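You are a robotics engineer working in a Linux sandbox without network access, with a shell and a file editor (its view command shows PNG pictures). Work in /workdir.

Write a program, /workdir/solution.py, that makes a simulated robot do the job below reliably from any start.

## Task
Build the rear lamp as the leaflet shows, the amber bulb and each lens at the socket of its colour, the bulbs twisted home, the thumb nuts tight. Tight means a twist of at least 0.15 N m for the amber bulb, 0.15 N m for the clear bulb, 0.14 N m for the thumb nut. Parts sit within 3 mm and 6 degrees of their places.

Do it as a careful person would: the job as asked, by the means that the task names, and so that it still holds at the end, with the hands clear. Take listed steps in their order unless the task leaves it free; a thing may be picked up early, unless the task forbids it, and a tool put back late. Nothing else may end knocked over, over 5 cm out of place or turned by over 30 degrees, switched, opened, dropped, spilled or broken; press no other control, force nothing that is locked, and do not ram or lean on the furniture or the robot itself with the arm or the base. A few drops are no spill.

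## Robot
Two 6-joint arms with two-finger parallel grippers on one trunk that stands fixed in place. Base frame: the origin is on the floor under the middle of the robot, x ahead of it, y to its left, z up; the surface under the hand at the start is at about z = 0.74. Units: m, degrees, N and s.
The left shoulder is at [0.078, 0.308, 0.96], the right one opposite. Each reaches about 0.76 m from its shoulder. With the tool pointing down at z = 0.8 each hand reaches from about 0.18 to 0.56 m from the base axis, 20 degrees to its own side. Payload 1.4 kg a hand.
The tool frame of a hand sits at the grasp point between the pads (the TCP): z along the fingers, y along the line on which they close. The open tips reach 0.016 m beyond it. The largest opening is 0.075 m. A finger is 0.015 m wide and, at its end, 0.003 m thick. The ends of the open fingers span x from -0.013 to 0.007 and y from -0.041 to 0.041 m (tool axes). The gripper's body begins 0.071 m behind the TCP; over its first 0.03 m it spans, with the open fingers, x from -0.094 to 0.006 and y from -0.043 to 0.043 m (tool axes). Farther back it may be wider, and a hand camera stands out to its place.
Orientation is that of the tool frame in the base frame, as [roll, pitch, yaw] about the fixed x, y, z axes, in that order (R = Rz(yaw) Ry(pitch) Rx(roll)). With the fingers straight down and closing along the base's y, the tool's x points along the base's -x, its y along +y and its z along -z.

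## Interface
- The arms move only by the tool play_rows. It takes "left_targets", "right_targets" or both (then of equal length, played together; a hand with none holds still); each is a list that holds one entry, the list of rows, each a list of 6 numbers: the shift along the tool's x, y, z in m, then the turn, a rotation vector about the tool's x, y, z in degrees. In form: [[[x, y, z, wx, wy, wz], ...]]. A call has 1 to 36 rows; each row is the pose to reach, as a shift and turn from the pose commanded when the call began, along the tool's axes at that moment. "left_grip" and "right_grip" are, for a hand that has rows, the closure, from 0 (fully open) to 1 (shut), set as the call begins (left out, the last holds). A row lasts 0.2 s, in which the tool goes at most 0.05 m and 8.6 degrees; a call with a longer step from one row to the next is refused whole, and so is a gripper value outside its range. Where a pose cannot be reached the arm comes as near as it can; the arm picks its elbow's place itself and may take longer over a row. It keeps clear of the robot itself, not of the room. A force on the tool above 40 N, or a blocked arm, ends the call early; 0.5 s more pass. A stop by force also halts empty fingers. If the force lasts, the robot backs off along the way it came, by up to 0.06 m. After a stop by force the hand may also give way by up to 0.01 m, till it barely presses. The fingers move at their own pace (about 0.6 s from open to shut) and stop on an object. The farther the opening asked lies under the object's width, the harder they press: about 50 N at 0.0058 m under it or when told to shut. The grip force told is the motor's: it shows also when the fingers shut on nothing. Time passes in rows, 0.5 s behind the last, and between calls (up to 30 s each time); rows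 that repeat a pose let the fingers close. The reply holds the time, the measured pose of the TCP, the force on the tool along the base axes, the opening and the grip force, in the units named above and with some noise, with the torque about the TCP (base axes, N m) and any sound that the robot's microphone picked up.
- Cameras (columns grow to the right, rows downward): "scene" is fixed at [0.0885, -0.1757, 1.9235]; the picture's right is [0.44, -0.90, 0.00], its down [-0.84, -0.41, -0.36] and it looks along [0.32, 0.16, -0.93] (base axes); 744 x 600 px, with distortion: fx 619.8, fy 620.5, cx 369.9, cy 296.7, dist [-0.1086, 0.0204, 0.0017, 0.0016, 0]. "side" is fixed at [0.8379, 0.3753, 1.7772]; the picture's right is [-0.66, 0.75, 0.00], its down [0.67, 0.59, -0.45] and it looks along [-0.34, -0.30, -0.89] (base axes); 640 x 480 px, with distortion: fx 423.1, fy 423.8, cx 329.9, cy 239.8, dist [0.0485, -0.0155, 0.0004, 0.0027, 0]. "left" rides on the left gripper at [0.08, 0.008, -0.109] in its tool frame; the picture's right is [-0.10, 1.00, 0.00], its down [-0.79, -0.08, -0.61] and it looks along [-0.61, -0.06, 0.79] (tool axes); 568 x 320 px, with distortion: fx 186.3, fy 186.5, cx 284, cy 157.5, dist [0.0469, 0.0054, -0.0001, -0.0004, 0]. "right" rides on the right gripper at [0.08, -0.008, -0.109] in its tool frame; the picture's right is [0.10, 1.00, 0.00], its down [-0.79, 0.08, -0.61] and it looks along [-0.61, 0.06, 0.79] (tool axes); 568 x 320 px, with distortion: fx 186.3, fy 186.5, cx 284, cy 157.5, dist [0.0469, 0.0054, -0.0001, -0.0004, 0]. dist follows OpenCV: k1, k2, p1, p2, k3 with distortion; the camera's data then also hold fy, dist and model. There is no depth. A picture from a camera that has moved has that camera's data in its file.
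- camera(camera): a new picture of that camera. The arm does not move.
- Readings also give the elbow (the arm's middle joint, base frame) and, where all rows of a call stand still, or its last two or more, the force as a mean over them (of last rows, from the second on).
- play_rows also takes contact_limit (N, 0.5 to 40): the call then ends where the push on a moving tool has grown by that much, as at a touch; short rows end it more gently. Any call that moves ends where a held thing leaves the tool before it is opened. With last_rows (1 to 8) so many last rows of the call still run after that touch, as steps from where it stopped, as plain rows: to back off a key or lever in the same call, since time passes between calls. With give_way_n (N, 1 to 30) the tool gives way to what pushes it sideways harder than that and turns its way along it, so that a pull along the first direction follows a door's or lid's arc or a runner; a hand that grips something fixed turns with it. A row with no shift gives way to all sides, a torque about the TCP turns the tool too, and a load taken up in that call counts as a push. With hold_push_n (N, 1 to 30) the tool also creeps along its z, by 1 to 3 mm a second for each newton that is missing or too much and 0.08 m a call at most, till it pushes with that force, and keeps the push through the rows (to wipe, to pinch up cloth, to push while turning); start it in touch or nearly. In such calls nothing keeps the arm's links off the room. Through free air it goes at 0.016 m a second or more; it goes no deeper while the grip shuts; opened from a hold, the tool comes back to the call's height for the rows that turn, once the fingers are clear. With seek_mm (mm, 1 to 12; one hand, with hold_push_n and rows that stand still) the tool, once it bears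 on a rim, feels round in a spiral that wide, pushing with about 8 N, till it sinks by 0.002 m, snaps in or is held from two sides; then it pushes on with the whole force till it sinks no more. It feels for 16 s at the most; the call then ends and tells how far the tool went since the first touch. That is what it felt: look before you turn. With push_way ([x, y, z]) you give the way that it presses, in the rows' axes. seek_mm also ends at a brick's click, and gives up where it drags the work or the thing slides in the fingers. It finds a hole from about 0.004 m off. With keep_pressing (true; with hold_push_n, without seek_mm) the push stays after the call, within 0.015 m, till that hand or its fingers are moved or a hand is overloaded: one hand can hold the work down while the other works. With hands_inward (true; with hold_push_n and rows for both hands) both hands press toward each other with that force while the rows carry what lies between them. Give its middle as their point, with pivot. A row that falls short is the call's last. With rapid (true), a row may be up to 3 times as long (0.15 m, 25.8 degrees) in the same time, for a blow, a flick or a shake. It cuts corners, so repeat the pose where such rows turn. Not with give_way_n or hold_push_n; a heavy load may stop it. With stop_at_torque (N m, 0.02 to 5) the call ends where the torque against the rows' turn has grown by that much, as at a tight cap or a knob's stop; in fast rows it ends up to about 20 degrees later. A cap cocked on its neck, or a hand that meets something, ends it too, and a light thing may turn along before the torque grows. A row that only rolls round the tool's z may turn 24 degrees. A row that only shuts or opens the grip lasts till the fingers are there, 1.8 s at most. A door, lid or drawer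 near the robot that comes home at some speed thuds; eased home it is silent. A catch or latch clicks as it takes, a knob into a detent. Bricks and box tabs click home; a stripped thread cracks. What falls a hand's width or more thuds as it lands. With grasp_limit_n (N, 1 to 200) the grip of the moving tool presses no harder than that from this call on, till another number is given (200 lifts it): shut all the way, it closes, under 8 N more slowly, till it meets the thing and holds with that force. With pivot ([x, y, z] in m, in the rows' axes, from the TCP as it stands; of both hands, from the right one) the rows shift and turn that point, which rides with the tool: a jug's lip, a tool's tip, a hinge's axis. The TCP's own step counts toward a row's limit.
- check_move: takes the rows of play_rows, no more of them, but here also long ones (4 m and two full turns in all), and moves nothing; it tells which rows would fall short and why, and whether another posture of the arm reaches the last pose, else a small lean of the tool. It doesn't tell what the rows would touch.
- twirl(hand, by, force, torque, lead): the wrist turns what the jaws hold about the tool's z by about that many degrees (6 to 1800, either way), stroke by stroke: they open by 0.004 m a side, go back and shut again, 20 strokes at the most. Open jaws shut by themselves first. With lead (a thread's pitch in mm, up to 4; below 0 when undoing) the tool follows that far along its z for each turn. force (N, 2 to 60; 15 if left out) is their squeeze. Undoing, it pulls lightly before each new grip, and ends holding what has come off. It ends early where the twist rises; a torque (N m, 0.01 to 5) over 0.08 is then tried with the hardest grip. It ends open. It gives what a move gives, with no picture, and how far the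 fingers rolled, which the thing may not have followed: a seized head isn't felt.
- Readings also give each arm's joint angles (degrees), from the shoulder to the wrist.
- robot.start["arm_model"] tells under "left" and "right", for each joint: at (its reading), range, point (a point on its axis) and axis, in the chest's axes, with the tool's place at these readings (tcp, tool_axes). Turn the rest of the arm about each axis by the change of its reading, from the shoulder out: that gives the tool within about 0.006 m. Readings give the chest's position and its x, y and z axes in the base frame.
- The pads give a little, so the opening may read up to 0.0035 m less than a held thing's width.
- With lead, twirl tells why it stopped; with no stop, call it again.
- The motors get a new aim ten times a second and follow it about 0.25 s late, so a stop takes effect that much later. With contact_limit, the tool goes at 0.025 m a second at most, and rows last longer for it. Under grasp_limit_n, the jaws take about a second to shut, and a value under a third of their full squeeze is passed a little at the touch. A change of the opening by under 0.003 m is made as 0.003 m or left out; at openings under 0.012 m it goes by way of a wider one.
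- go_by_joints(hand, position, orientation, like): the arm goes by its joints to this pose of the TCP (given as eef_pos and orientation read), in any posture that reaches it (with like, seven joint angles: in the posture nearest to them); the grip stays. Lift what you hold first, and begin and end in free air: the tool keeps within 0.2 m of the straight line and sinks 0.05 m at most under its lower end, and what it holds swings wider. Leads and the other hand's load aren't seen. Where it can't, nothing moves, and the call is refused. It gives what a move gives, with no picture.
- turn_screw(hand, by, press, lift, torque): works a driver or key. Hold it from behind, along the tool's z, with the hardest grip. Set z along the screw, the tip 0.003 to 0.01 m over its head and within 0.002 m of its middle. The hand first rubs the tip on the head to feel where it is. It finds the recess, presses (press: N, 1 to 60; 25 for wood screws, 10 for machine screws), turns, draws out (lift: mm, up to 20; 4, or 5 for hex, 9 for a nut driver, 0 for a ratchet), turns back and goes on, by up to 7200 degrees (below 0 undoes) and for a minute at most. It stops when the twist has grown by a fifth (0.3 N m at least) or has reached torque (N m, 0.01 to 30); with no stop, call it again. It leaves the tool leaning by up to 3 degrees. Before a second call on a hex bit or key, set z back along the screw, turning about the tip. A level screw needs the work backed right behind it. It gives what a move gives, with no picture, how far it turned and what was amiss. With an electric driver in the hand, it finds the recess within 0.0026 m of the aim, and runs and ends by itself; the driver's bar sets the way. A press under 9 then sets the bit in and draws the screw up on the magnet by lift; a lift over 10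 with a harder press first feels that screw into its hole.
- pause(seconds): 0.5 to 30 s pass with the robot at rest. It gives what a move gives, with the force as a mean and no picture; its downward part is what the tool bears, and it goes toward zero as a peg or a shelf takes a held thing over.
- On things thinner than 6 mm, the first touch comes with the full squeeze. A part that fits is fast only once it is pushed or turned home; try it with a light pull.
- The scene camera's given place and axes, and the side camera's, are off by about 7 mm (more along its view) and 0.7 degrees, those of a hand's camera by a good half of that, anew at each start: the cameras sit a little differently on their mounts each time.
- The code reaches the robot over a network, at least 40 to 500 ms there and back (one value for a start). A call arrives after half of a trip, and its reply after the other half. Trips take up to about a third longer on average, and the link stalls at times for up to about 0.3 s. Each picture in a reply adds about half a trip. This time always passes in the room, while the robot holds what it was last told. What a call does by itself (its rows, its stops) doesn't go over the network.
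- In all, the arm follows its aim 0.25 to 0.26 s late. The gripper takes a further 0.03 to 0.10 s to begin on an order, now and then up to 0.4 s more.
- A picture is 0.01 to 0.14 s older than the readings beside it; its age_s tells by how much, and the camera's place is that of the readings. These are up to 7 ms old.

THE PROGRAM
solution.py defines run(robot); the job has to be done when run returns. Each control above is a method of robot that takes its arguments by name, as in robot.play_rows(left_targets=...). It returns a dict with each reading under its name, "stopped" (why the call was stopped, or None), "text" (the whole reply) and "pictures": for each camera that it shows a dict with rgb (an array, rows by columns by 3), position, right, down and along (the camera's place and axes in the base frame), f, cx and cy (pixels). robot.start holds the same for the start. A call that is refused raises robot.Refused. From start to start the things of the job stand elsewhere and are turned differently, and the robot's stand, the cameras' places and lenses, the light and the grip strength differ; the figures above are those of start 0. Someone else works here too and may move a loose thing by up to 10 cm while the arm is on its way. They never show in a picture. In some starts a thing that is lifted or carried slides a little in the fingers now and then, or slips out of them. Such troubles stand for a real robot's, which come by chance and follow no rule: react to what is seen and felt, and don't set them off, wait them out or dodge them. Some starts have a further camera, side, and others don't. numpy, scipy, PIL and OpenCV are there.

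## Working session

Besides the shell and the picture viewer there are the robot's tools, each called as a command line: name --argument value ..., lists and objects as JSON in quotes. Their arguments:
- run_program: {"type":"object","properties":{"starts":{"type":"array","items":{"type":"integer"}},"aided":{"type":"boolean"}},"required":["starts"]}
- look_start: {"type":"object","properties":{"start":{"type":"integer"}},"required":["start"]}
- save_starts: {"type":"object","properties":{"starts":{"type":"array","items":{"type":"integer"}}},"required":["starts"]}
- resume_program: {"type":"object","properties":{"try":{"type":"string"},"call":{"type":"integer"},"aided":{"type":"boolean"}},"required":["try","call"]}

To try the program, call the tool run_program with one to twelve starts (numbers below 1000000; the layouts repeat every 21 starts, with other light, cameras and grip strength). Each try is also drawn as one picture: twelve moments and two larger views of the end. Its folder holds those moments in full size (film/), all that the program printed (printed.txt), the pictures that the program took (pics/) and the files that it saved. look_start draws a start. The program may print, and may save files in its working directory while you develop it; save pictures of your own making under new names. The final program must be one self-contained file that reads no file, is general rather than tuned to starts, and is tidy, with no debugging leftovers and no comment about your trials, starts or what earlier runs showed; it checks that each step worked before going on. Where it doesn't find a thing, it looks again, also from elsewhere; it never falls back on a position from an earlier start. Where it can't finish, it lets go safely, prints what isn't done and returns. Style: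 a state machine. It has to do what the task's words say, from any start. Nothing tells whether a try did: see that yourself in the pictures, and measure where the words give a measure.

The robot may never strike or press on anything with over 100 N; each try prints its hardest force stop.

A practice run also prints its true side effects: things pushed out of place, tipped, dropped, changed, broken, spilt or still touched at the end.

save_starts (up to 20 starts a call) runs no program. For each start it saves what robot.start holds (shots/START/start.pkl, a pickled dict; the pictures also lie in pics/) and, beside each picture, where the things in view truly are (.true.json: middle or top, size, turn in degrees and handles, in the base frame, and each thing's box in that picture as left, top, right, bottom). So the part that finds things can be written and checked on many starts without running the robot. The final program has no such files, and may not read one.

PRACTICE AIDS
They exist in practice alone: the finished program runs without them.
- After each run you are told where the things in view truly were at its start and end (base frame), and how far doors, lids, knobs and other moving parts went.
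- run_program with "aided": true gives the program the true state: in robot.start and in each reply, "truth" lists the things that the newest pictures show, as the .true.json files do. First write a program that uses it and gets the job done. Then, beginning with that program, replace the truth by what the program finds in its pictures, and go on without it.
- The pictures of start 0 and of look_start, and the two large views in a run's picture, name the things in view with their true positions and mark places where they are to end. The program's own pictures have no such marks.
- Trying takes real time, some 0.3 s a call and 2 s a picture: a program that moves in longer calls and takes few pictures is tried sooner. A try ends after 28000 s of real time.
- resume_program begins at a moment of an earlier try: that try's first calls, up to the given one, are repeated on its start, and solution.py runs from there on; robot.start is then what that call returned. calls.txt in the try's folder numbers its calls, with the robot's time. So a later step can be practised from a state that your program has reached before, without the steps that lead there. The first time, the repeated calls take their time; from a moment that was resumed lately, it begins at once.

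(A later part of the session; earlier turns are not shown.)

```bash
cd /workdir; ls; wc -l src/*.py exp/*.py; cat src/p1_geom.py src/p2_shapes.py
```

```text
__pycache__
a1.py
a2.py
build.py
ck
e1.pkl
e1.py
e2.py
e3.py
e4.py
e5.py
exp
geo.py
k0.py
kin.py
last.sh
lib.py
looks.py
mont.py
pics
runs
shots
snaps.py
solution.py
src
start0
t1.py
t10.py
t11.py
t2.pkl
t2.py
t3.pkl
t3.py
t4.pkl
t4.py
t5.py
t6.py
t7.py
t8.py
t9.py
tab.py
v
vis.py
  149 src/p1_geom.py
  170 src/p2_shapes.py
  299 src/p3_vision.py
  204 src/p4_arm.py
   59 src/p5_world.py
  124 src/p6_plan.py
   86 exp/common.py
   21 exp/lag.py
   19 exp/x1.py
   20 exp/x2.py
   13 exp/x3.py
   12 exp/x4.py
   17 exp/x5.py
    9 exp/x6.py
   13 exp/x7.py
 1215 total
"""Builds the rear lamp: reflectors, bulbs, seal, lenses, bezel and thumb nuts, in the leaflet's order."""
import functools
import itertools

import cv2
import numpy as np
from scipy.ndimage import map_coordinates
from scipy.spatial.transform import Rotation

# ---------------------------------------------------------------- geometry

MM = 0.001
BENCH = 0.74
UP = np.array([0.0, 0.0, 1.0])
rad, deg, norm = np.radians, np.degrees, np.linalg.norm


def rot(v):
    return cv2.Rodrigues(np.asarray(v, float))[0]


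def rotvec(R):
    return Rotation.from_matrix(R).as_rotvec()


def rot_x(a):
    c, s = np.cos(a), np.sin(a)
    return np.array([[1, 0, 0], [0, c, -s], [0, s, c]])


def rot_y(a):
    c, s = np.cos(a), np.sin(a)
    return np.array([[c, 0, s], [0, 1, 0], [-s, 0, c]])


def rot_z(a):
    c, s = np.cos(a), np.sin(a)
    return np.array([[c, -s, 0], [s, c, 0], [0, 0, 1]])


def pose(R=np.eye(3), p=(0, 0, 0)):
    T = np.eye(4)
    T[:3, :3], T[:3, 3] = R, p
    return T


def shift(x=0.0, y=0.0, z=0.0):
    return pose(p=(x, y, z))


def on_bench(x, y, yaw=0.0, height=0.0):
    return pose(rot_z(yaw), (x, y, BENCH + height))


def inv(T):
    return pose(T[:3, :3].T, -T[:3, :3].T @ T[:3, 3])


def apply(T, P):
    return np.asarray(P, float) @ T[:3, :3].T + T[:3, 3]


def moved(T, d):
    """T shifted by d[:3] and turned about its own origin by d[3:], both in base axes."""
    return pose(rot(d[3:]) @ T[:3, :3], T[:3, 3] + d[:3])


def gap(A, B):
    """The d for which moved(A, d) is B."""
    return np.r_[B[:3, 3] - A[:3, 3], rotvec(B[:3, :3] @ A[:3, :3].T)]


def lever(r):
    """Carries a small shift and turn to a point that lies r from its centre."""
    A = np.eye(6)
    A[:3, 3:] = [[0, r[2], -r[1]], [-r[2], 0, r[0]], [r[1], -r[0], 0]]
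    return A


def unit(v):
    return v / (norm(v, axis=-1, keepdims=True) + 1e-12)


def heading(v):
    return np.arctan2(v[1], v[0])


def wrap(a):
    return (a + np.pi) % (2 * np.pi) - np.pi


def tilt_of(T):
    return np.arccos(np.clip(T[2, 2], -1, 1))


def spread(xy, z, tilt, yaw):
    """Covariance of a pose from its standard deviations in mm and degrees."""
    return np.diag(np.r_[xy * MM, xy * MM, z * MM, rad([tilt, tilt, yaw])] ** 2)


# ---------------------------------------------------------------- kinematics

HANDS = ("left", "right")
SIDE = {"left": 1, "right": -1}
ARM_BASE = {hand: np.array([0.06, 0.3 * SIDE[hand], 0.96]) for hand in HANDS}
SHOULDER, UPPER_ARM, FOREARM, WRIST, ELBOW_BEND = 0.02, 0.264, 0.25224, 0.074, rad(13.763)
WRIST_TO_TCP = np.array([0.044, 0.0, 0.1663])
JOINT_LOW = rad([-145, -85, 21, -85, -85, -115])
JOINT_HIGH = rad([145, 115, 170, 86, 85, 115])
OPENING = 0.075


def forward(hand, q):
    """Nominal tool pose, and the places of shoulder, elbow and both wrist joints."""
    R = rot_z(q[0])
    shoulder = ARM_BASE[hand] + R[:, 0] * SHOULDER
    elbow = shoulder + (R @ rot_y(q[1]))[:, 2] * UPPER_ARM
    pitch = elbow + (R @ rot_y(q[1] + q[2] - ELBOW_BEND))[:, 2] * FOREARM
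    R = R @ rot_y(q[1] + q[2] + q[3])
    wrist = pitch + R[:, 2] * WRIST
    R = R @ rot_x(q[4]) @ rot_z(q[5])
    return pose(R, wrist + R @ WRIST_TO_TCP), (shoulder, elbow, pitch, wrist)


def inverse(hand, T):
    """Nominal joint angles for a tool pose, or None beyond the arm's length."""
    R = T[:3, :3]
    w = T[:3, 3] - R @ WRIST_TO_TCP - ARM_BASE[hand]
    swing = heading(w)
    M = rot_z(-swing) @ R
    pitch = np.arctan2(M[0, 2], M[2, 2]) % (2 * np.pi)
    x = np.hypot(w[0], w[1]) - SHOULDER - WRIST * np.sin(pitch)
    z = w[2] - WRIST * np.cos(pitch)
    c = (x * x + z * z - UPPER_ARM ** 2 - FOREARM ** 2) / (2 * UPPER_ARM * FOREARM)
    if abs(c) > 1:
        return None
    bend = np.arccos(c)
    lift = np.arctan2(x, z) - np.arctan2(FOREARM * np.sin(bend), UPPER_ARM + FOREARM * c)
    elbow = bend + ELBOW_BEND
    return np.array([swing, lift, elbow, pitch - lift - elbow,
                     np.arcsin(np.clip(-M[1, 2], -1, 1)), np.arctan2(M[1, 0], M[1, 1])])


def pointing_down(yaw, lean=0.0, towards=0.0):
    """Tool axes with the camera looking along yaw, and the fingers leant by lean towards a heading."""
    axis = np.array([np.sin(towards), -np.cos(towards), 0.0])
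    return rot(axis * lean) @ rot_z(yaw) @ np.diag([-1.0, 1.0, -1.0])


# ---------------------------------------------------------------- shapes

# How the inside of an edge differs from its outside in a picture.
DARK, BRIGHT, BLUE, WARM, ANY = range(5)


def edge_set(points, steps, outward, tone):
    """Rows of: point, step along the edge, direction out of the material, tone."""
    return np.c_[points, steps, outward, np.full(len(points), tone)]


def circle(r, z, tone, x=0.0, inward=False):
    n = int(np.clip(2 * np.pi * r / (2 * MM), 16, 64))
    a = np.arange(n) * 2 * np.pi / n
    out = np.c_[np.cos(a), np.sin(a), 0 * a]
    return edge_set(out * r + (x, 0, z), np.cross(UP, out) * 2 * np.pi * r / n, -out if inward else out, tone)


class Lathe:
    """A solid of revolution about z; its profile is rows of radius and height in mm, from the foot up."""

    def __init__(self, profile, tone=None, rings=(), hides=True):
        self.r, self.z = np.array(profile, float).T * MM
        self.tone, self.hides = tone, hides
        self.rings = [circle(r * MM, z * MM, t, inward=inward) for r, z, t, inward in rings]
        self.centre = np.array([0, 0, (self.z[0] + self.z[-1]) / 2])
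        self.radius = np.hypot(self.r.max(), np.ptp(self.z) / 2)
        self.cloud = np.vstack([circle(r, z, 0)[::2, :3] for r, z in zip(self.r, self.z)])

    def distance(self, P):
        z = P[..., 2]
        side = np.hypot(P[..., 0], P[..., 1]) - np.interp(z, self.z, self.r)
        return np.maximum(side, np.maximum(self.z[0] - z, z - self.z[-1]))

    def edges(self, eye):
        return np.vstack(self.rings + (self.silhouette(eye) if self.tone is not None else []) + [np.zeros((0, 10))])

    def silhouette(self, eye):
        faces = np.vstack([(0, -1), unit(np.c_[np.diff(self.z), -np.diff(self.r)]), (0, 1)])
        found = []
        for i, (r, z) in enumerate(zip(self.r, self.z)):
            below, above = faces[i], faces[i + 1]
            if below[0] * above[1] - below[1] * above[0] > 0:
                E = circle(r, z, self.tone)
                sight = np.c_[E[:, 6:8] @ eye[:2] - r, np.full(len(E), eye[2] - z)]
                mean = unit(below + above)
                E[:, 6:9] = E[:, 6:9] * mean[0] + UP * mean[1]
                found.append(E[(sight @ below) * (sight @ above) < 0])
            if i + 1 < len(self.r) and above[0] > 0.05:
                c = (r - above[1] * (eye[2] - z) / above[0]) / (norm(eye[:2]) + 1e-9)
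                for a in heading(eye) + np.arccos(c) * np.array([1, -1]) if abs(c) < 1 else ():
                    out = np.array([np.cos(a), np.sin(a), 0])
                    span = out * (self.r[i + 1] - r) + UP * (self.z[i + 1] - z)
                    n = int(np.ceil(norm(span) / (2 * MM)))
                    points = out * r + UP * z + np.outer((np.arange(n) + 0.5) / n, span)
                    normal = out * above[0] + UP * above[1]
                    found.append(edge_set(points, np.tile(span / n, (n, 1)), np.tile(normal, (n, 1)), self.tone))
        return found


class Slab:
    """A plate with round corners and round holes along its length (mm). Its outline is seen at its
    top edge or, where foot is set and the wall faces the eye, at its foot."""

    def __init__(self, length, width, corner, height, tone=None, holes=(), foot=True, top=None):
        self.half = np.array([length, width]) / 2 * MM
        self.corner, self.height, self.foot, self.hides = corner * MM, height * MM, foot, True
        self.top = self.height if top is None else top * MM
        self.holes = [(x * MM, r * MM) for x, r, _ in holes]
        self.centre = np.array([0, 0, self.height / 2])
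        self.radius = norm(np.r_[self.half, self.height / 2])
        rim = self.outline(0 if tone is None else tone)
        self.cloud = np.vstack([rim[::3, :3], rim[::3, :3] + UP * self.height])
        self.rim = np.vstack([rim[:0 if tone is None else None]]
                             + [circle(r * MM, 0, t, x * MM, True) for x, r, t in holes if t is not None])

    def outline(self, tone):
        arc = circle(self.corner, 0, tone)
        arc = arc[np.abs(arc[:, 6:8]).min(1) > 0.01]
        arc[:, :2] += np.sign(arc[:, 6:8]) * (self.half - self.corner)
        found = [arc]
        for axis, sign in itertools.product((0, 1), (1, -1)):
            span = 2 * (self.half[axis] - self.corner)
            n = int(np.ceil(span / (4 * MM)))
            along, out = np.eye(3)[axis], sign * np.eye(3)[1 - axis]
            points = np.outer((np.arange(n) + 0.5) / n - 0.5, along * span) + out * self.half[1 - axis]
            found.append(edge_set(points, np.tile(along * span / n, (n, 1)), np.tile(out, (n, 1)), tone))
        return np.vstack(found)

    def distance(self, P):
        d = np.abs(P[..., :2]) - (self.half - self.corner)
        side = norm(np.maximum(d, 0), axis=-1) + np.minimum(d.max(-1), 0) - self.corner
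        for x, r in self.holes:
            side = np.maximum(side, r - np.hypot(P[..., 0] - x, P[..., 1]))
        return np.maximum(side, np.maximum(-P[..., 2], P[..., 2] - self.height))

    def edges(self, eye):
        E = self.rim.copy()
        faces_eye = ((eye - E[:, :3]) * E[:, 6:9]).sum(1) > 0
        E[:, 2] = np.where(faces_eye & self.foot, 0, self.top)
        return E


PITCH, STUD_X = 74, 138
SOCKET_X = {"amber": -PITCH * MM, "red": 0.0, "clear": PITCH * MM}
HOUSING_TOP, SOCKET_TOP, STUD_TOP = 28 * MM, 26.5 * MM, 49 * MM
GLOBE = 37 * MM


def openings(r, tone, stud_r=None, stud_tone=None):
    return ([(x, r, tone) for x in (-PITCH, 0, PITCH)]
            + [(x, stud_r, stud_tone) for x in (-STUD_X, STUD_X) if stud_r])


def lens_shape(tone):
    return Lathe([(33, 0), (33, 3), (29, 3.1), (27, 27), (24, 28), (23, 32), (17, 35), (6, 38)], tone)


def bulb_shape(tone):
    return Lathe([(7.5, 0), (7.5, 18), (7.7, 21), (9.6, 27), (12.2, 32.5), (13, 37), (12.3, 41.2), (10.2, 45),
                  (7, 48), (3, 49.7)], tone)


HOUSING = Slab(306, 80, 25, 28, DARK, openings(22, None))
SOCKET = Lathe([(11, 0), (11, 26.5)], rings=[(11.1, 26.5, BRIGHT, False), (7.5, 26.5, BRIGHT, True)])
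STUD = Lathe([(3, 33), (3, 47.5), (2, 49)], BRIGHT)
GLAND = Slab(16, 14, 2, 20)
REFLECTOR = Lathe([(15, 0), (22, 22.9), (26.8, 23), (26.8, 32)],
                  rings=[(24.2, 31.3, BRIGHT, True), (26.8, 31.3, BLUE, False)])
SEAL = Slab(306, 80, 25, 2, BLUE, openings(27.2, BLUE, 7, BLUE))
BEZEL = Slab(306, 80, 25, 6, ANY, openings(30.2, ANY, 4), foot=False, top=4.5)
LENS = {"amber": lens_shape(WARM), "red": lens_shape(WARM), "clear": lens_shape(ANY)}
BULB = {"amber": bulb_shape(WARM), "clear": bulb_shape(ANY)}
NUT = Lathe([(9.7, 0), (9.7, 14)], DARK)
BULB_BLOCK = Slab(170, 40, 4, 16, WARM, [(x, 8.5, DARK) for x in (-55, 0, 55)])
REFLECTOR_BLOCK = Slab(236, 50, 6, 8, WARM)
PEG = Lathe([(11, 0), (11, 14)])

# A finger, level by level from its tip: z, the x of its sloping back, and its thickness (mm).
FINGER = np.array([(16, -7, 2.2), (8, -13, 3.8), (0, -19, 6), (-10, -28, 8.5), (-20, -38, 11), (-30, -47, 14.5),
                   (-40, -57, 18.5), (-50, -72, 24), (-58, -94, 28), (-71, -94, 28)]) * MM
FINGER_FRONT = 6.5 * MM


def finger_corners(width, sign, levels=FINGER):
    return np.array([[(x, sign * (width / 2 + t), z) for x in (FINGER_FRONT, back) for t in (0, thick)]
                     for z, back, thick in levels])


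class Fingers:
    """The outline that the open fingers show to their own camera, in the tool frame: up the outer edge, over the
    tip and down the inner edge, as x, distance from the pad's face and z (mm)."""
    CORNERS = np.array([(6.5, 15.1, -30), (6.5, 7.5, -12), (6.5, 5.1, 1.1), (6.5, 2.8, 14), (5.2, 3.2, 16.5),
                        (6.9, 0, 14.1), (-3.3, 0, 14.7), (-13, 0.5, 8), (-28, 1.1, -10), (-47, 2.6, -30)]) * MM
    hides = False

    def __init__(self):
        found = []
        for sign in (1, -1):
            for i, (a, b) in enumerate(itertools.pairwise((self.CORNERS + (0, OPENING / 2, 0)) * (1, sign, 1))):
                n = int(np.ceil(norm(b - a) / (2 * MM)))
                out = (1, 0, 1) if i == 4 else (0, sign if i < 4 else -sign, 0)
                points = a + np.outer((np.arange(n) + 0.5) / n, b - a)
                found.append(edge_set(points, np.tile((b - a) / n, (n, 1)), np.tile(out, (n, 1)), DARK))
        self.outline = np.vstack(found)

    def edges(self, eye):
        return self.outline
```

```bash
cd /workdir; cat src/p3_vision.py
```

```text
# ---------------------------------------------------------------- seeing

class View:
    """A picture with its camera. T is the best estimate of the camera's pose."""

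    def __init__(self, picture):
        self.rgb = np.ascontiguousarray(picture["rgb"])
        self.height, self.width = self.rgb.shape[:2]
        self.focal = np.array([picture["f"], picture.get("fy", picture["f"])])
        self.centre = np.array([picture["cx"], picture["cy"]])
        self.dist = np.array(picture.get("dist", np.zeros(5)), float)
        u, _, v = np.linalg.svd(np.c_[picture["right"], picture["down"], picture["along"]])
        self.told = pose(u @ v, picture["position"])
        self.T = self.told
        self.blind = np.zeros((self.height, self.width), np.uint8)
        self.lab = cv2.cvtColor(self.rgb.astype(np.float32) / 255, cv2.COLOR_RGB2Lab)
        light, a, b = cv2.split(self.lab)
        value = self.rgb.max(2).astype(np.float32)
        # Scaled so that a plain edge steps by one or more. The last three together are the tone ANY.
        self.tones = np.stack([-light / 10, value / 25, -b / 9, (a + 0.6 * b) / 12, light / 8, a / 4, b / 4])
        self.slopes = {}

    def pixels(self, P):
        depth = np.maximum(P[..., 2], 1e-3)
        x, y = np.clip(P[..., 0] / depth, -2, 2), np.clip(P[..., 1] / depth, -2, 2)
        k1, k2, p1, p2, k3 = self.dist
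        r2 = x * x + y * y
        f = 1 + r2 * (k1 + r2 * (k2 + r2 * k3))
        return np.stack([x * f + 2 * p1 * x * y + p2 * (r2 + 2 * x * x),
                         y * f + p1 * (r2 + 2 * y * y) + 2 * p2 * x * y], -1) * self.focal + self.centre

    def project(self, P):
        return self.pixels(apply(inv(self.T), P))

    def shows(self, P, border=3):
        """Whether points lie in the picture and clear of the gripper."""
        C = apply(inv(self.T), P)
        u = self.pixels(C)
        inside = (C[:, 2] > 0.02) & (u >= border).all(1) & (u < (self.width - border, self.height - border)).all(1)
        i = np.where(inside[:, None], u + 0.5, 0).astype(int)
        return inside & (self.blind[i[:, 1], i[:, 0]] == 0)

    def blank(self, P, margin):
        hull = cv2.convexHull(np.round(self.project(P)).astype(np.int32))
        cv2.fillConvexPoly(self.blind, hull, 1)
        cv2.polylines(self.blind, [hull], True, 1, 2 * margin + 1)

    def slope(self, blur):
        """Gradients of the tones, scaled so that a step of one gives one at any blur."""
        if blur not in self.slopes:
            soft = np.stack([cv2.GaussianBlur(t, (0, 0), blur) for t in self.tones])
            self.slopes[blur] = np.stack(np.gradient(soft, axis=(2, 1)), -1) * np.float32(2.5 * np.hypot(blur, 1))
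        return self.slopes[blur]


class Contour:
    """The visible edges of a set of parts at the pose T: where they fall in the picture, and how they move."""

    def __init__(self, view, parts, T, others=()):
        eye = view.T[:3, 3]
        placed = [(shape, T @ offset) for shape, offset in parts]
        found = []
        for shape, A in placed:
            E = shape.edges(apply(inv(A), eye))
            found.append(np.c_[apply(A, E[:, :3]), E[:, 3:6] @ A[:3, :3].T, E[:, 6:9] @ A[:3, :3].T, E[:, 9]])
        E = np.vstack(found)
        E = E[view.shows(E[:, :3])]
        E = E[~hidden(E[:, :3], eye, placed + list(others))]
        self.points, self.tone = E[:, :3], E[:, 9].astype(int)
        self.at = view.project(self.points)
        step = view.project(self.points + E[:, 3:6]) - self.at
        normal = unit(np.c_[step[:, 1], -step[:, 0]])
        outward = view.project(self.points + E[:, 6:9] * 1e-4) - self.at
        self.normal = normal * np.sign((normal * outward).sum(1))[:, None]
        self.weight = np.minimum(norm(step, axis=1) / 2, 2)
        slide = np.stack([view.project(self.points + e * 1e-5) - self.at for e in np.eye(3)], -1) / 1e-5
        self.flow = np.concatenate([slide, np.cross((self.points - T[:3, 3])[:, None], slide)], -1)

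    def match(self, view, reach):
        """For each point, the distance along its normal to the best edge, and whether there is one."""
        s = np.arange(-reach - 1, reach + 1.01, 0.5)
        along = np.c_[-self.normal[:, 1], self.normal[:, 0]]
        X = (self.at[:, None, None] + s[:, None, None] * self.normal[:, None, None]
             + np.array([-0.8, 0, 0.8])[:, None] * along[:, None, None])
        steps = np.zeros((len(X), len(s) - 4))
        for tone in np.unique(self.tone):
            rows = self.tone == tone
            images = view.tones[tone:] if tone == ANY else view.tones[tone:tone + 1]
            v = np.array([map_coordinates(t, [X[rows, ..., 1], X[rows, ..., 0]], order=1, mode="nearest").mean(-1)
                          for t in images])
            d = v[..., :-4] - v[..., 4:]
            steps[rows] = norm(d, axis=0) if tone == ANY else d[0]
        s = s[2:-2]
        peaks = np.zeros(steps.shape, bool)
        peaks[:, 1:-1] = (steps[:, 1:-1] >= steps[:, :-2]) & (steps[:, 1:-1] > steps[:, 2:])
        merit = np.where(peaks, np.sqrt(np.maximum(steps, 0)) * np.exp(-0.5 * (s / reach) ** 2), 0)
        k, i = np.clip(merit.argmax(1), 1, len(s) - 2), np.arange(len(X))
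        before, best, after = steps[i, k - 1], steps[i, k], steps[i, k + 1]
        fine = np.clip(0.5 * (before - after) / np.minimum(before - 2 * best + after, -1e-6), -0.5, 0.5)
        return s[k] + 0.5 * fine, (merit.max(1) > 0) & (best > 0.3)


def hidden(P, eye, placed):
    """Which points are hidden from the eye by the placed shapes."""
    sight = unit(eye - P)
    out = np.zeros(len(P), bool)
    for shape, A in placed:
        if not shape.hides:
            continue
        to_centre = apply(A, shape.centre) - P
        nearest = (to_centre * sight).sum(1)
        i = np.nonzero(~out & (norm(np.cross(to_centre, sight), axis=1) < shape.radius) & (nearest > -shape.radius))[0]
        if len(i):
            first = np.maximum(nearest[i] - shape.radius, 2 * MM)
            t = first[:, None] + np.arange(0, 2 * shape.radius, 2.5 * MM)
            inside = shape.distance(apply(inv(A), P[i, None] + t[..., None] * sight[i, None])) < -0.3 * MM
            out[i] = (inside & (t < norm(eye - P[i], axis=1)[:, None])).any(1)
    return out


def coarse_search(view, contour, cov):
    """Tries a grid of poses over the ways in which the contour is most unsure; gives the best and the grid's step."""
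    pick = np.linspace(0, len(contour.at) - 1, min(len(contour.at), 110)).astype(int)
    at, normal, weight, tone = (a[pick] for a in (contour.at, contour.normal, contour.weight, contour.tone))
    root = np.linalg.cholesky(cov + 1e-14 * np.eye(6))
    flow = contour.flow[pick] @ root
    across = np.einsum("nk,nkj->nj", normal, flow) * np.sqrt(weight / weight.sum())[:, None]
    _, sizes, ways = np.linalg.svd(across, full_matrices=False)
    step = 1.0
    while np.prod(2 * np.floor(3 * sizes / step) + 1) > 12000:
        step *= 1.2
    axes = [np.arange(-n, n + 1) * step / max(size, 1e-9) for size, n in zip(sizes, np.floor(3 * sizes / step))]
    grid = np.stack(np.meshgrid(*axes), -1).reshape(-1, 6)
    grid = grid[norm(grid, axis=1) < 3.6] @ ways
    u = np.round(at + np.einsum("nkj,gj->gnk", flow, grid)).astype(int)
    x, y = np.clip(u[..., 0], 0, view.width - 1), np.clip(u[..., 1], 0, view.height - 1)
    slopes = view.slope(float(np.ceil(step * 1.4) / 2))
    fall = -(slopes[tone, y, x] * normal).sum(-1)
    rows = tone == ANY
    if rows.any():
        fall[:, rows] = norm((slopes[ANY:, y[:, rows], x[:, rows]] * normal[rows]).sum(-1), axis=0)
    fall = np.clip(fall, -0.3, 4)
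    merit = np.where(view.blind[y, x] | (x != u[..., 0]) | (y != u[..., 1]), 0.2, fall / (1 + np.abs(fall)))
    score = merit @ weight / weight.sum() - 0.004 * (grid ** 2).sum(1)
    return root @ grid[score.argmax()], step


class Sighting:
    """A pose fitted to a picture. fit is the share of the visible contour that lies on edges."""

    def __init__(self, T, information=None, fit=0.0, length=0.0):
        self.T, self.information, self.fit, self.length = T, information, fit, length

    def good(self, fit=0.55, length=10):
        return self.fit >= fit and self.length >= length


def locate(view, parts, T0, cov, others=()):
    """Fits the parts, expected at T0 with the covariance cov, to the edges of the picture."""
    T, step, window = T0, 1.0, cov
    for _ in range(2):
        contour = Contour(view, parts, T, others)
        if len(contour.at) < 8:
            return Sighting(T0)
        d, step = coarse_search(view, contour, window)
        T = moved(T, d)
        if step < 1.5:
            break
        across = np.einsum("nk,nkj->nj", contour.normal, contour.flow)
        window = np.linalg.inv(np.linalg.inv(cov) + across.T @ across / len(across) / (1.5 * step) ** 2)
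    # The seventh unknown is how many pixels the whole outline looks fatter than it is.
    prior = np.zeros((7, 7))
    prior[:6, :6], prior[6, 6] = np.linalg.inv(cov), 1 / 0.25 ** 2
    fat = 0.0
    for reach in (max(3.0, 2 * round(step)), 2.5, 2.0, 2.0):
        contour = Contour(view, parts, T, others)
        if len(contour.at) < 8:
            return Sighting(T0)
        miss, found = contour.match(view, reach)
        J = np.c_[np.einsum("nk,nkj->nj", contour.normal, contour.flow), np.ones(len(miss))]
        length = contour.weight.sum()
        trust = contour.weight * found * min(1, 40 / length) / 0.35 ** 2
        x, start = np.r_[np.zeros(6), fat], np.r_[gap(T0, T), 0]
        for _ in range(6):
            w = trust / (1 + ((miss - J @ x) / (reach / 4)) ** 2)
            data = J.T @ (J * w[:, None])
            x = np.linalg.solve(data + prior, J.T @ (w * miss) - prior @ start)
        T, fat = moved(T, x[:6]), x[6]
    information = data[:6, :6] - np.outer(data[:6, 6], data[:6, 6]) / (data[6, 6] + prior[6, 6])
    fit = contour.weight[found & (np.abs(miss - J @ x) < 0.8)].sum() / length
    return Sighting(T, information, fit, length)


# ---------------------------------------------------------------- what is known

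class Belief:
    """One Kalman filter over the errors of both arms, of the cameras and of the places of all things."""

    def __init__(self):
        self.cov = np.zeros((0, 0))
        self.slots = {}

    def reset(self, owner, cov):
        if owner not in self.slots:
            self.slots[owner] = slice(len(self.cov), len(self.cov) + len(cov))
            self.cov = np.pad(self.cov, (0, len(cov)))
        s = self.slots[owner]
        self.cov[s], self.cov[:, s] = 0, 0
        self.cov[s, s] = cov

    def loosen(self, owner, cov):
        self.cov[self.slots[owner], self.slots[owner]] += cov

    def fade(self, owner, keep, variance):
        s = self.slots[owner]
        self.cov[s] *= keep[:, None]
        self.cov[:, s] *= keep
        self.loosen(owner, np.diag((1 - keep ** 2) * variance))

    def rows(self, blocks):
        H = np.zeros((len(blocks[0][1]), len(self.cov)))
        for owner, block in blocks:
            H[:, self.slots[owner]] += block
        return H

    def expected(self, blocks):
        """Covariance of an apparent pose that hangs on the given (owner, Jacobian) blocks."""
        H = self.rows(blocks)
        return H @ self.cov @ H.T + spread(0.15, 0.15, 0.1, 0.1)

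    def learn(self, blocks, residual, information):
        """Moves all owners until residual() is gone, and takes in what the picture told."""
        weigh = np.linalg.inv(self.expected(blocks))
        link = self.cov @ self.rows(blocks).T
        for _ in range(2):
            change = link @ weigh @ residual()
            for owner, s in self.slots.items():
                owner.nudge(change[s])
        self.cov -= link @ (weigh - weigh @ np.linalg.inv(weigh + information) @ weigh) @ link.T
        self.cov = (self.cov + self.cov.T) / 2


class Thing:
    """A rigid set of (shape, offset) parts. It rides on its parent (an arm or a thing), if it has one."""

    def __init__(self, belief, kind, parts, T, cov, colour=None):
        self.belief, self.kind, self.colour = belief, kind, colour
        self.parts = parts if isinstance(parts, list) else [(parts, np.eye(4))]
        self.shape = self.parts[0][0]
        self.name = f"{colour} {kind}" if colour else kind
        self.put(T, cov)

    def put(self, T, cov, parent=None):
        self.parent, self.local = parent, T if parent is None else inv(parent.T) @ T
        axes = np.kron(np.eye(2), self.frame()[:3, :3])
        self.belief.reset(self, axes.T @ cov @ axes)

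    def frame(self):
        return np.eye(4) if self.parent is None else self.parent.T

    @property
    def T(self):
        return self.frame() @ self.local

    def nudge(self, d):
        self.local = moved(self.local, d)

    def loosen(self, cov):
        axes = np.kron(np.eye(2), self.frame()[:3, :3])
        self.belief.loosen(self, axes.T @ cov @ axes)

    def blocks(self):
        """How its pose hangs on the unknowns of the belief."""
        own = [(self, np.kron(np.eye(2), self.frame()[:3, :3]))]
        if self.parent is None:
            return own
        carry = lever(self.T[:3, 3] - self.parent.T[:3, 3])
        return own + [(owner, carry @ block) for owner, block in self.parent.blocks()]

    def placed(self):
        T = self.T
        return [(shape, T @ offset) for shape, offset in self.parts]

    def solids(self):
        """What the gripper must keep clear of."""
        return self.placed()

    def cloud(self):
        return np.vstack([apply(offset, shape.cloud) for shape, offset in self.parts])

    def middle(self):
        return apply(self.T, self.shape.centre)


def housing_parts():
    return ([(HOUSING, np.eye(4)), (GLAND, shift(0.108, 0.047, 0.004))]
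            + [(SOCKET, shift(x)) for x in SOCKET_X.values()] + [(STUD, shift(x * MM)) for x in (-STUD_X, STUD_X)])
```

```bash
cd /workdir; cat src/p4_arm.py src/p5_world.py
```

```text
# ---------------------------------------------------------------- an arm

# The errors of an arm: zeros and gains of its joints, their sag, its foot, its camera's mount, and a rest that drifts.
ZERO, GAIN, SAG, FOOT, MOUNT, DRIFT = (slice(*ends) for ends in itertools.pairwise((0, 6, 12, 15, 21, 27, 33)))
DRIFT_VARIANCE = np.diag(spread(0.6, 0.6, 0.1, 0.1))
MID_POSTURE = rad([0, 35, 95, 50, 0, 0])
BACKLASH = rad([0.12, 0.08, 0.04, 0.03, 0.06, 0.08])
ROWS, ROW_TIME = 36, 0.2


def overhang(q):
    """How far the hand stands out from the shoulder, the elbow and the wrist."""
    return np.cumsum([0.2 * np.sin(q[1:4].sum()), FOREARM * np.sin(q[1] + q[2] - ELBOW_BEND),
                      UPPER_ARM * np.sin(q[1])])[::-1]


def eased(length, step):
    """Fractions of a way that start and end gently and advance by step at most."""
    n = 1
    while True:
        pace = np.minimum(np.minimum(np.arange(1, n + 1), np.arange(n, 0, -1)) / 3, 1)
        if pace.sum() * step >= length:
            return np.cumsum(pace) / pace.sum()
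        n += 1


class Arm:
    """Joint readings q, the true tool pose T that they stand for, and moves that allow for the joints' friction."""

    def __init__(self, robot, hand, belief):
        self.robot, self.hand, self.belief = robot, hand, belief
        self.errors, self.play_taken = np.zeros(DRIFT.stop), np.zeros(6)
        self.q, self.held = None, None
        self.read(robot.start)
        self.aim, self.aim_known = self.q.copy(), False
        self.mount = inv(forward(hand, self.q)[0]) @ View(robot.start["pictures"][hand]).told
        self.drag_scale = np.ones((2, 6))
        self.seen_at = self.q.copy()
        belief.reset(self, self.prior())

    def prior(self):
        sigma = np.r_[rad([1, 1, 1, 4, 4, 4]), [0.006] * 6, rad([0.8] * 3), [7 * MM] * 3, rad([0.3, 0.3, 0.01]),
                      [3 * MM] * 3, rad([0.4] * 3), np.sqrt(DRIFT_VARIANCE)]
        # The wrong zeros turn the hand, but leave its tip near its place.
        mix, T = np.eye(len(sigma)), forward(self.hand, MID_POSTURE)[0]
        for j, dq in enumerate(np.eye(6) * 1e-5):
            mix[FOOT, j][:3] = -gap(T, forward(self.hand, MID_POSTURE + dq)[0])[:3] / 1e-5
        return mix @ np.diag(sigma ** 2) @ mix.T

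    # The model of the arm

    def slip(self, q, errors):
        """True joint angles less their readings."""
        d = errors[ZERO] + errors[GAIN] * (q - MID_POSTURE)
        d[1:4] += errors[SAG] * (overhang(q) - overhang(MID_POSTURE))
        return d

    def foot(self, errors):
        home = pose(p=ARM_BASE[self.hand])
        return moved(home, errors[FOOT]) @ inv(home)

    def tool(self, errors):
        q = self.q - self.play_taken + self.slip(self.q, errors)
        return moved(self.foot(errors) @ forward(self.hand, q)[0], errors[DRIFT])

    def tool_at(self, q):
        true = forward(self.hand, q + self.slip(q, self.errors))[0]
        return moved(self.foot(self.errors) @ true, self.errors[DRIFT])

    def camera(self, errors):
        return self.tool(errors) @ moved(self.mount, errors[MOUNT])

    def true_joints(self, T):
        return inverse(self.hand, inv(self.foot(self.errors)) @ moved(T, -self.errors[DRIFT]))

    def reading_for(self, T):
        q = self.true_joints(T)
        return None if q is None else q - self.slip(q - self.slip(q, self.errors), self.errors)

    def jacobian(self, model):
        T = model(self.errors)
        return np.array([gap(T, model(self.errors + d)) for d in np.eye(len(self.errors)) * 1e-6]).T / 1e-6

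    def blocks(self):
        return [(self, self.jacobian(self.tool))]

    def nudge(self, d):
        self.errors = self.errors + d
        self.T = self.tool(self.errors)

    # Readings

    def read(self, reply):
        hand = self.hand
        turn = Rotation.from_euler("xyz", reply[f"{hand}_orientation"], degrees=True).as_matrix()
        j, flip = reply[f"{hand}_joint angles"], -SIDE[hand]
        told = rad([flip * j[0], j[1], j[3], j[4], flip * (j[5] - 90), flip * j[6]])
        fine = inverse(hand, pose(turn, reply[f"{hand}_eef_pos"]))
        self.set_joints(fine if fine is not None and np.abs(fine - told).max() < rad(0.4) else told)
        self.width, self.squeeze = reply[f"{hand}_grip_width"], reply[f"{hand}_gripper_force"]
        self.force, self.moment = np.array(reply[f"{hand}_contact_force"]), np.array(reply[f"{hand}_moment"])
        self.reply = reply
        return reply

    def set_joints(self, q):
        if self.q is not None:
            self.play_taken = np.clip(self.play_taken + q - self.q, -BACKLASH, BACKLASH)
        self.q = q
        self.T = self.tool(self.errors)

    def picture(self):
        view = View(self.robot.camera(camera=self.hand)["pictures"][self.hand])
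        keep = np.ones(len(self.errors))
        keep[DRIFT] = np.exp(-norm((self.q - self.seen_at) * (1, 1, 1, 0.5, 0.5, 0.3)) / rad(40))
        self.belief.fade(self, keep, np.r_[np.zeros(DRIFT.start), DRIFT_VARIANCE])
        self.nudge(self.errors * (keep - 1))
        self.seen_at = self.q.copy()
        view.T = self.camera(self.errors)
        return view

    # Moves

    def drag(self, q, way):
        """How far the aim must lead joints that turn the given way."""
        load = np.abs(overhang(q))
        size = rad([0.3, 0.3 + 2.6 * load[0], 0.4 + 1.3 * load[1], 0.7, 0.65, 0.6])
        return way * size * np.where(way > 0, *self.drag_scale)

    def play(self, aims, grip=None, **options):
        """Plays rows of joint aims; gives the last reply."""
        if not self.aim_known:
            self.resync()
        poses = [forward(self.hand, self.aim)[0]]
        for q in aims:
            d = gap(poses[-1], forward(self.hand, np.clip(q, JOINT_LOW - rad(2), JOINT_HIGH + rad(2)))[0])
            n = int(max(norm(d[:3]) / 0.048, norm(d[3:]) / rad(8.3))) + 1
            poses += [moved(poses[-1], d * k / n) for k in range(1, n + 1)]
        if grip is not None:
            options[f"{self.hand}_grip"] = float(np.clip(1 - grip / OPENING, 0, 1))
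        for first in range(0, len(poses) - 1, ROWS):
            steps = [inv(poses[first]) @ T for T in poses[first + 1:first + 1 + ROWS]]
            rows = [[*map(float, D[:3, 3]), *map(float, deg(rotvec(D[:3, :3])))] for D in steps]
            reply = self.read(self.robot.play_rows(**{f"{self.hand}_targets": [rows]}, **options))
            if reply["stopped"] or "out of reach" in reply["text"] or {"hold_push_n", "give_way_n"} & set(options):
                self.aim, self.aim_known = self.q.copy(), False
                if reply["stopped"]:
                    return reply
        if self.aim_known:
            self.aim = np.clip(aims[-1], JOINT_LOW - rad(2), JOINT_HIGH + rad(2))
        return reply

    def follow(self, path, learn=True, **options):
        """Takes the joints through the given readings, leading each by its friction."""
        if not self.aim_known:
            self.resync()
        aims, at, way = [], self.q.copy(), np.zeros(6)
        for q in path:
            turning = np.abs(q - at) > rad(0.08) + BACKLASH
            way = np.where(turning, np.sign(q - at), way)
            at = np.where(turning, q, at)
            aims.append(np.where(way == 0, self.aim, q + self.drag(q, way)))
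        reply = self.play(aims, **options)
        if learn and self.aim_known:
            size = (self.aim - self.q) / self.drag(self.q, np.where(way == 0, 1, way))
            for j in np.nonzero(way)[0]:
                k = int(way[j] < 0)
                self.drag_scale[k, j] *= 1 + 0.3 * np.clip(size[j] - 1, -0.5, 0.5)
        return reply

    def travel(self, stops, speed=0.2, **options):
        """Goes through joint space by way of the readings stops."""
        path = []
        for start, goal in itertools.pairwise([self.q, *stops]):
            samples = [forward(self.hand, start + t * (goal - start))[0] for t in np.linspace(0, 1, 13)]
            steps = np.array([gap(A, B) for A, B in itertools.pairwise(samples)])
            length = 12 * np.maximum(norm(steps[:, :3], axis=1), 0.3 * norm(steps[:, 3:], axis=1)).max()
            path += [start + t * (goal - start) for t in eased(length, speed * ROW_TIME)]
        return self.follow(path, **options)

    def line(self, T, speed):
        d = gap(self.T, T)
        length = max(norm(d[:3]), 0.2 * norm(d[3:]))
        return [self.reading_for(moved(self.T, t * d)) for t in eased(length, speed * ROW_TIME)]

    def glide(self, T, speed=0.06, **options):
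        """Takes the tool along a straight line to the true pose T."""
        return self.follow(self.line(T, speed), **options)

    def resync(self):
        """Makes the aim known again, after a call that moved it by itself. Needs free air."""
        T = forward(self.hand, self.q)[0]
        self.aim, self.aim_known = self.q.copy(), True
        self.read(self.robot.go_by_joints(hand=self.hand, position=T[:3, 3].tolist(),
                                          orientation=Rotation.from_matrix(T[:3, :3]).as_euler("xyz", True).tolist()))

    def set_grip(self, width, force=None):
        options = {} if force is None else {"grasp_limit_n": force}
        return self.play([self.q], grip=width, **options)

    def twirl(self, **options):
        self.aim_known = False
        return self.read(self.robot.twirl(hand=self.hand, **options))


# ---------------------------------------------------------------- the world as known

class World:
    """Both arms and all things, kept up to date by pictures."""

    def __init__(self, robot):
        self.robot, self.belief = robot, Belief()
        self.arms = {hand: Arm(robot, hand, self.belief) for hand in HANDS}
        self.things = []

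    def add(self, kind, parts, T, cov, colour=None):
        self.things.append(Thing(self.belief, kind, parts, T, cov, colour))
        return self.things[-1]

    def all(self, kind, colour=None):
        return [t for t in self.things if t.kind == kind and colour in (None, t.colour)]

    def one(self, kind, colour=None):
        return self.all(kind, colour)[0]

    def wall_distance(self, P):
        return 0.9 - P[:, 0]

    def picture(self, arm):
        """A hand picture in which the gripper is marked as blind."""
        view = arm.picture()
        for sign in (1, -1):
            for near, far in itertools.pairwise(apply(arm.T, finger_corners(arm.width, sign))):
                view.blank(np.vstack([near, far]), 3)
        view.blank(apply(arm.T, list(itertools.product((-0.094, 0.007), (-0.05, 0.05), (-0.07, -0.1)))), 5)
        return view

    def sight(self, arm, view, thing, slack=None):
        """Looks for a thing where it is expected, give or take the covariance slack."""
        view.T = arm.camera(arm.errors)
        cov = self.belief.expected(self.apparent(arm, thing)) + (0 if slack is None else slack)
        others = [part for t in self.things if t is not thing for part in t.placed()]
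        return locate(view, thing.parts, thing.T, cov, others)

    def apparent(self, arm, thing):
        carry = lever(thing.T[:3, 3] - arm.camera(arm.errors)[:3, 3])
        return thing.blocks() + [(arm, -carry @ arm.jacobian(arm.camera))]

    def take_in(self, arm, view, thing, sighting):
        seen = inv(view.T) @ sighting.T
        self.belief.learn(self.apparent(arm, thing), lambda: gap(thing.T, arm.camera(arm.errors) @ seen),
                          sighting.information)

    def learn_mount(self, arm):
        """Tells from the outline of the open fingers how the camera sits on the hand."""
        view = arm.picture()
        fingers = Thing(self.belief, "fingers", Fingers(), arm.T, spread(0.2, 0.4, 0.1, 0.1))
        fingers.put(arm.T, spread(0.2, 0.4, 0.1, 0.1), arm)
        sighting = locate(view, fingers.parts, fingers.T, self.belief.expected(self.apparent(arm, fingers)))
        if sighting.good(0.6, 60):
            self.take_in(arm, view, fingers, sighting)
        return sighting.good(0.6, 60)
```

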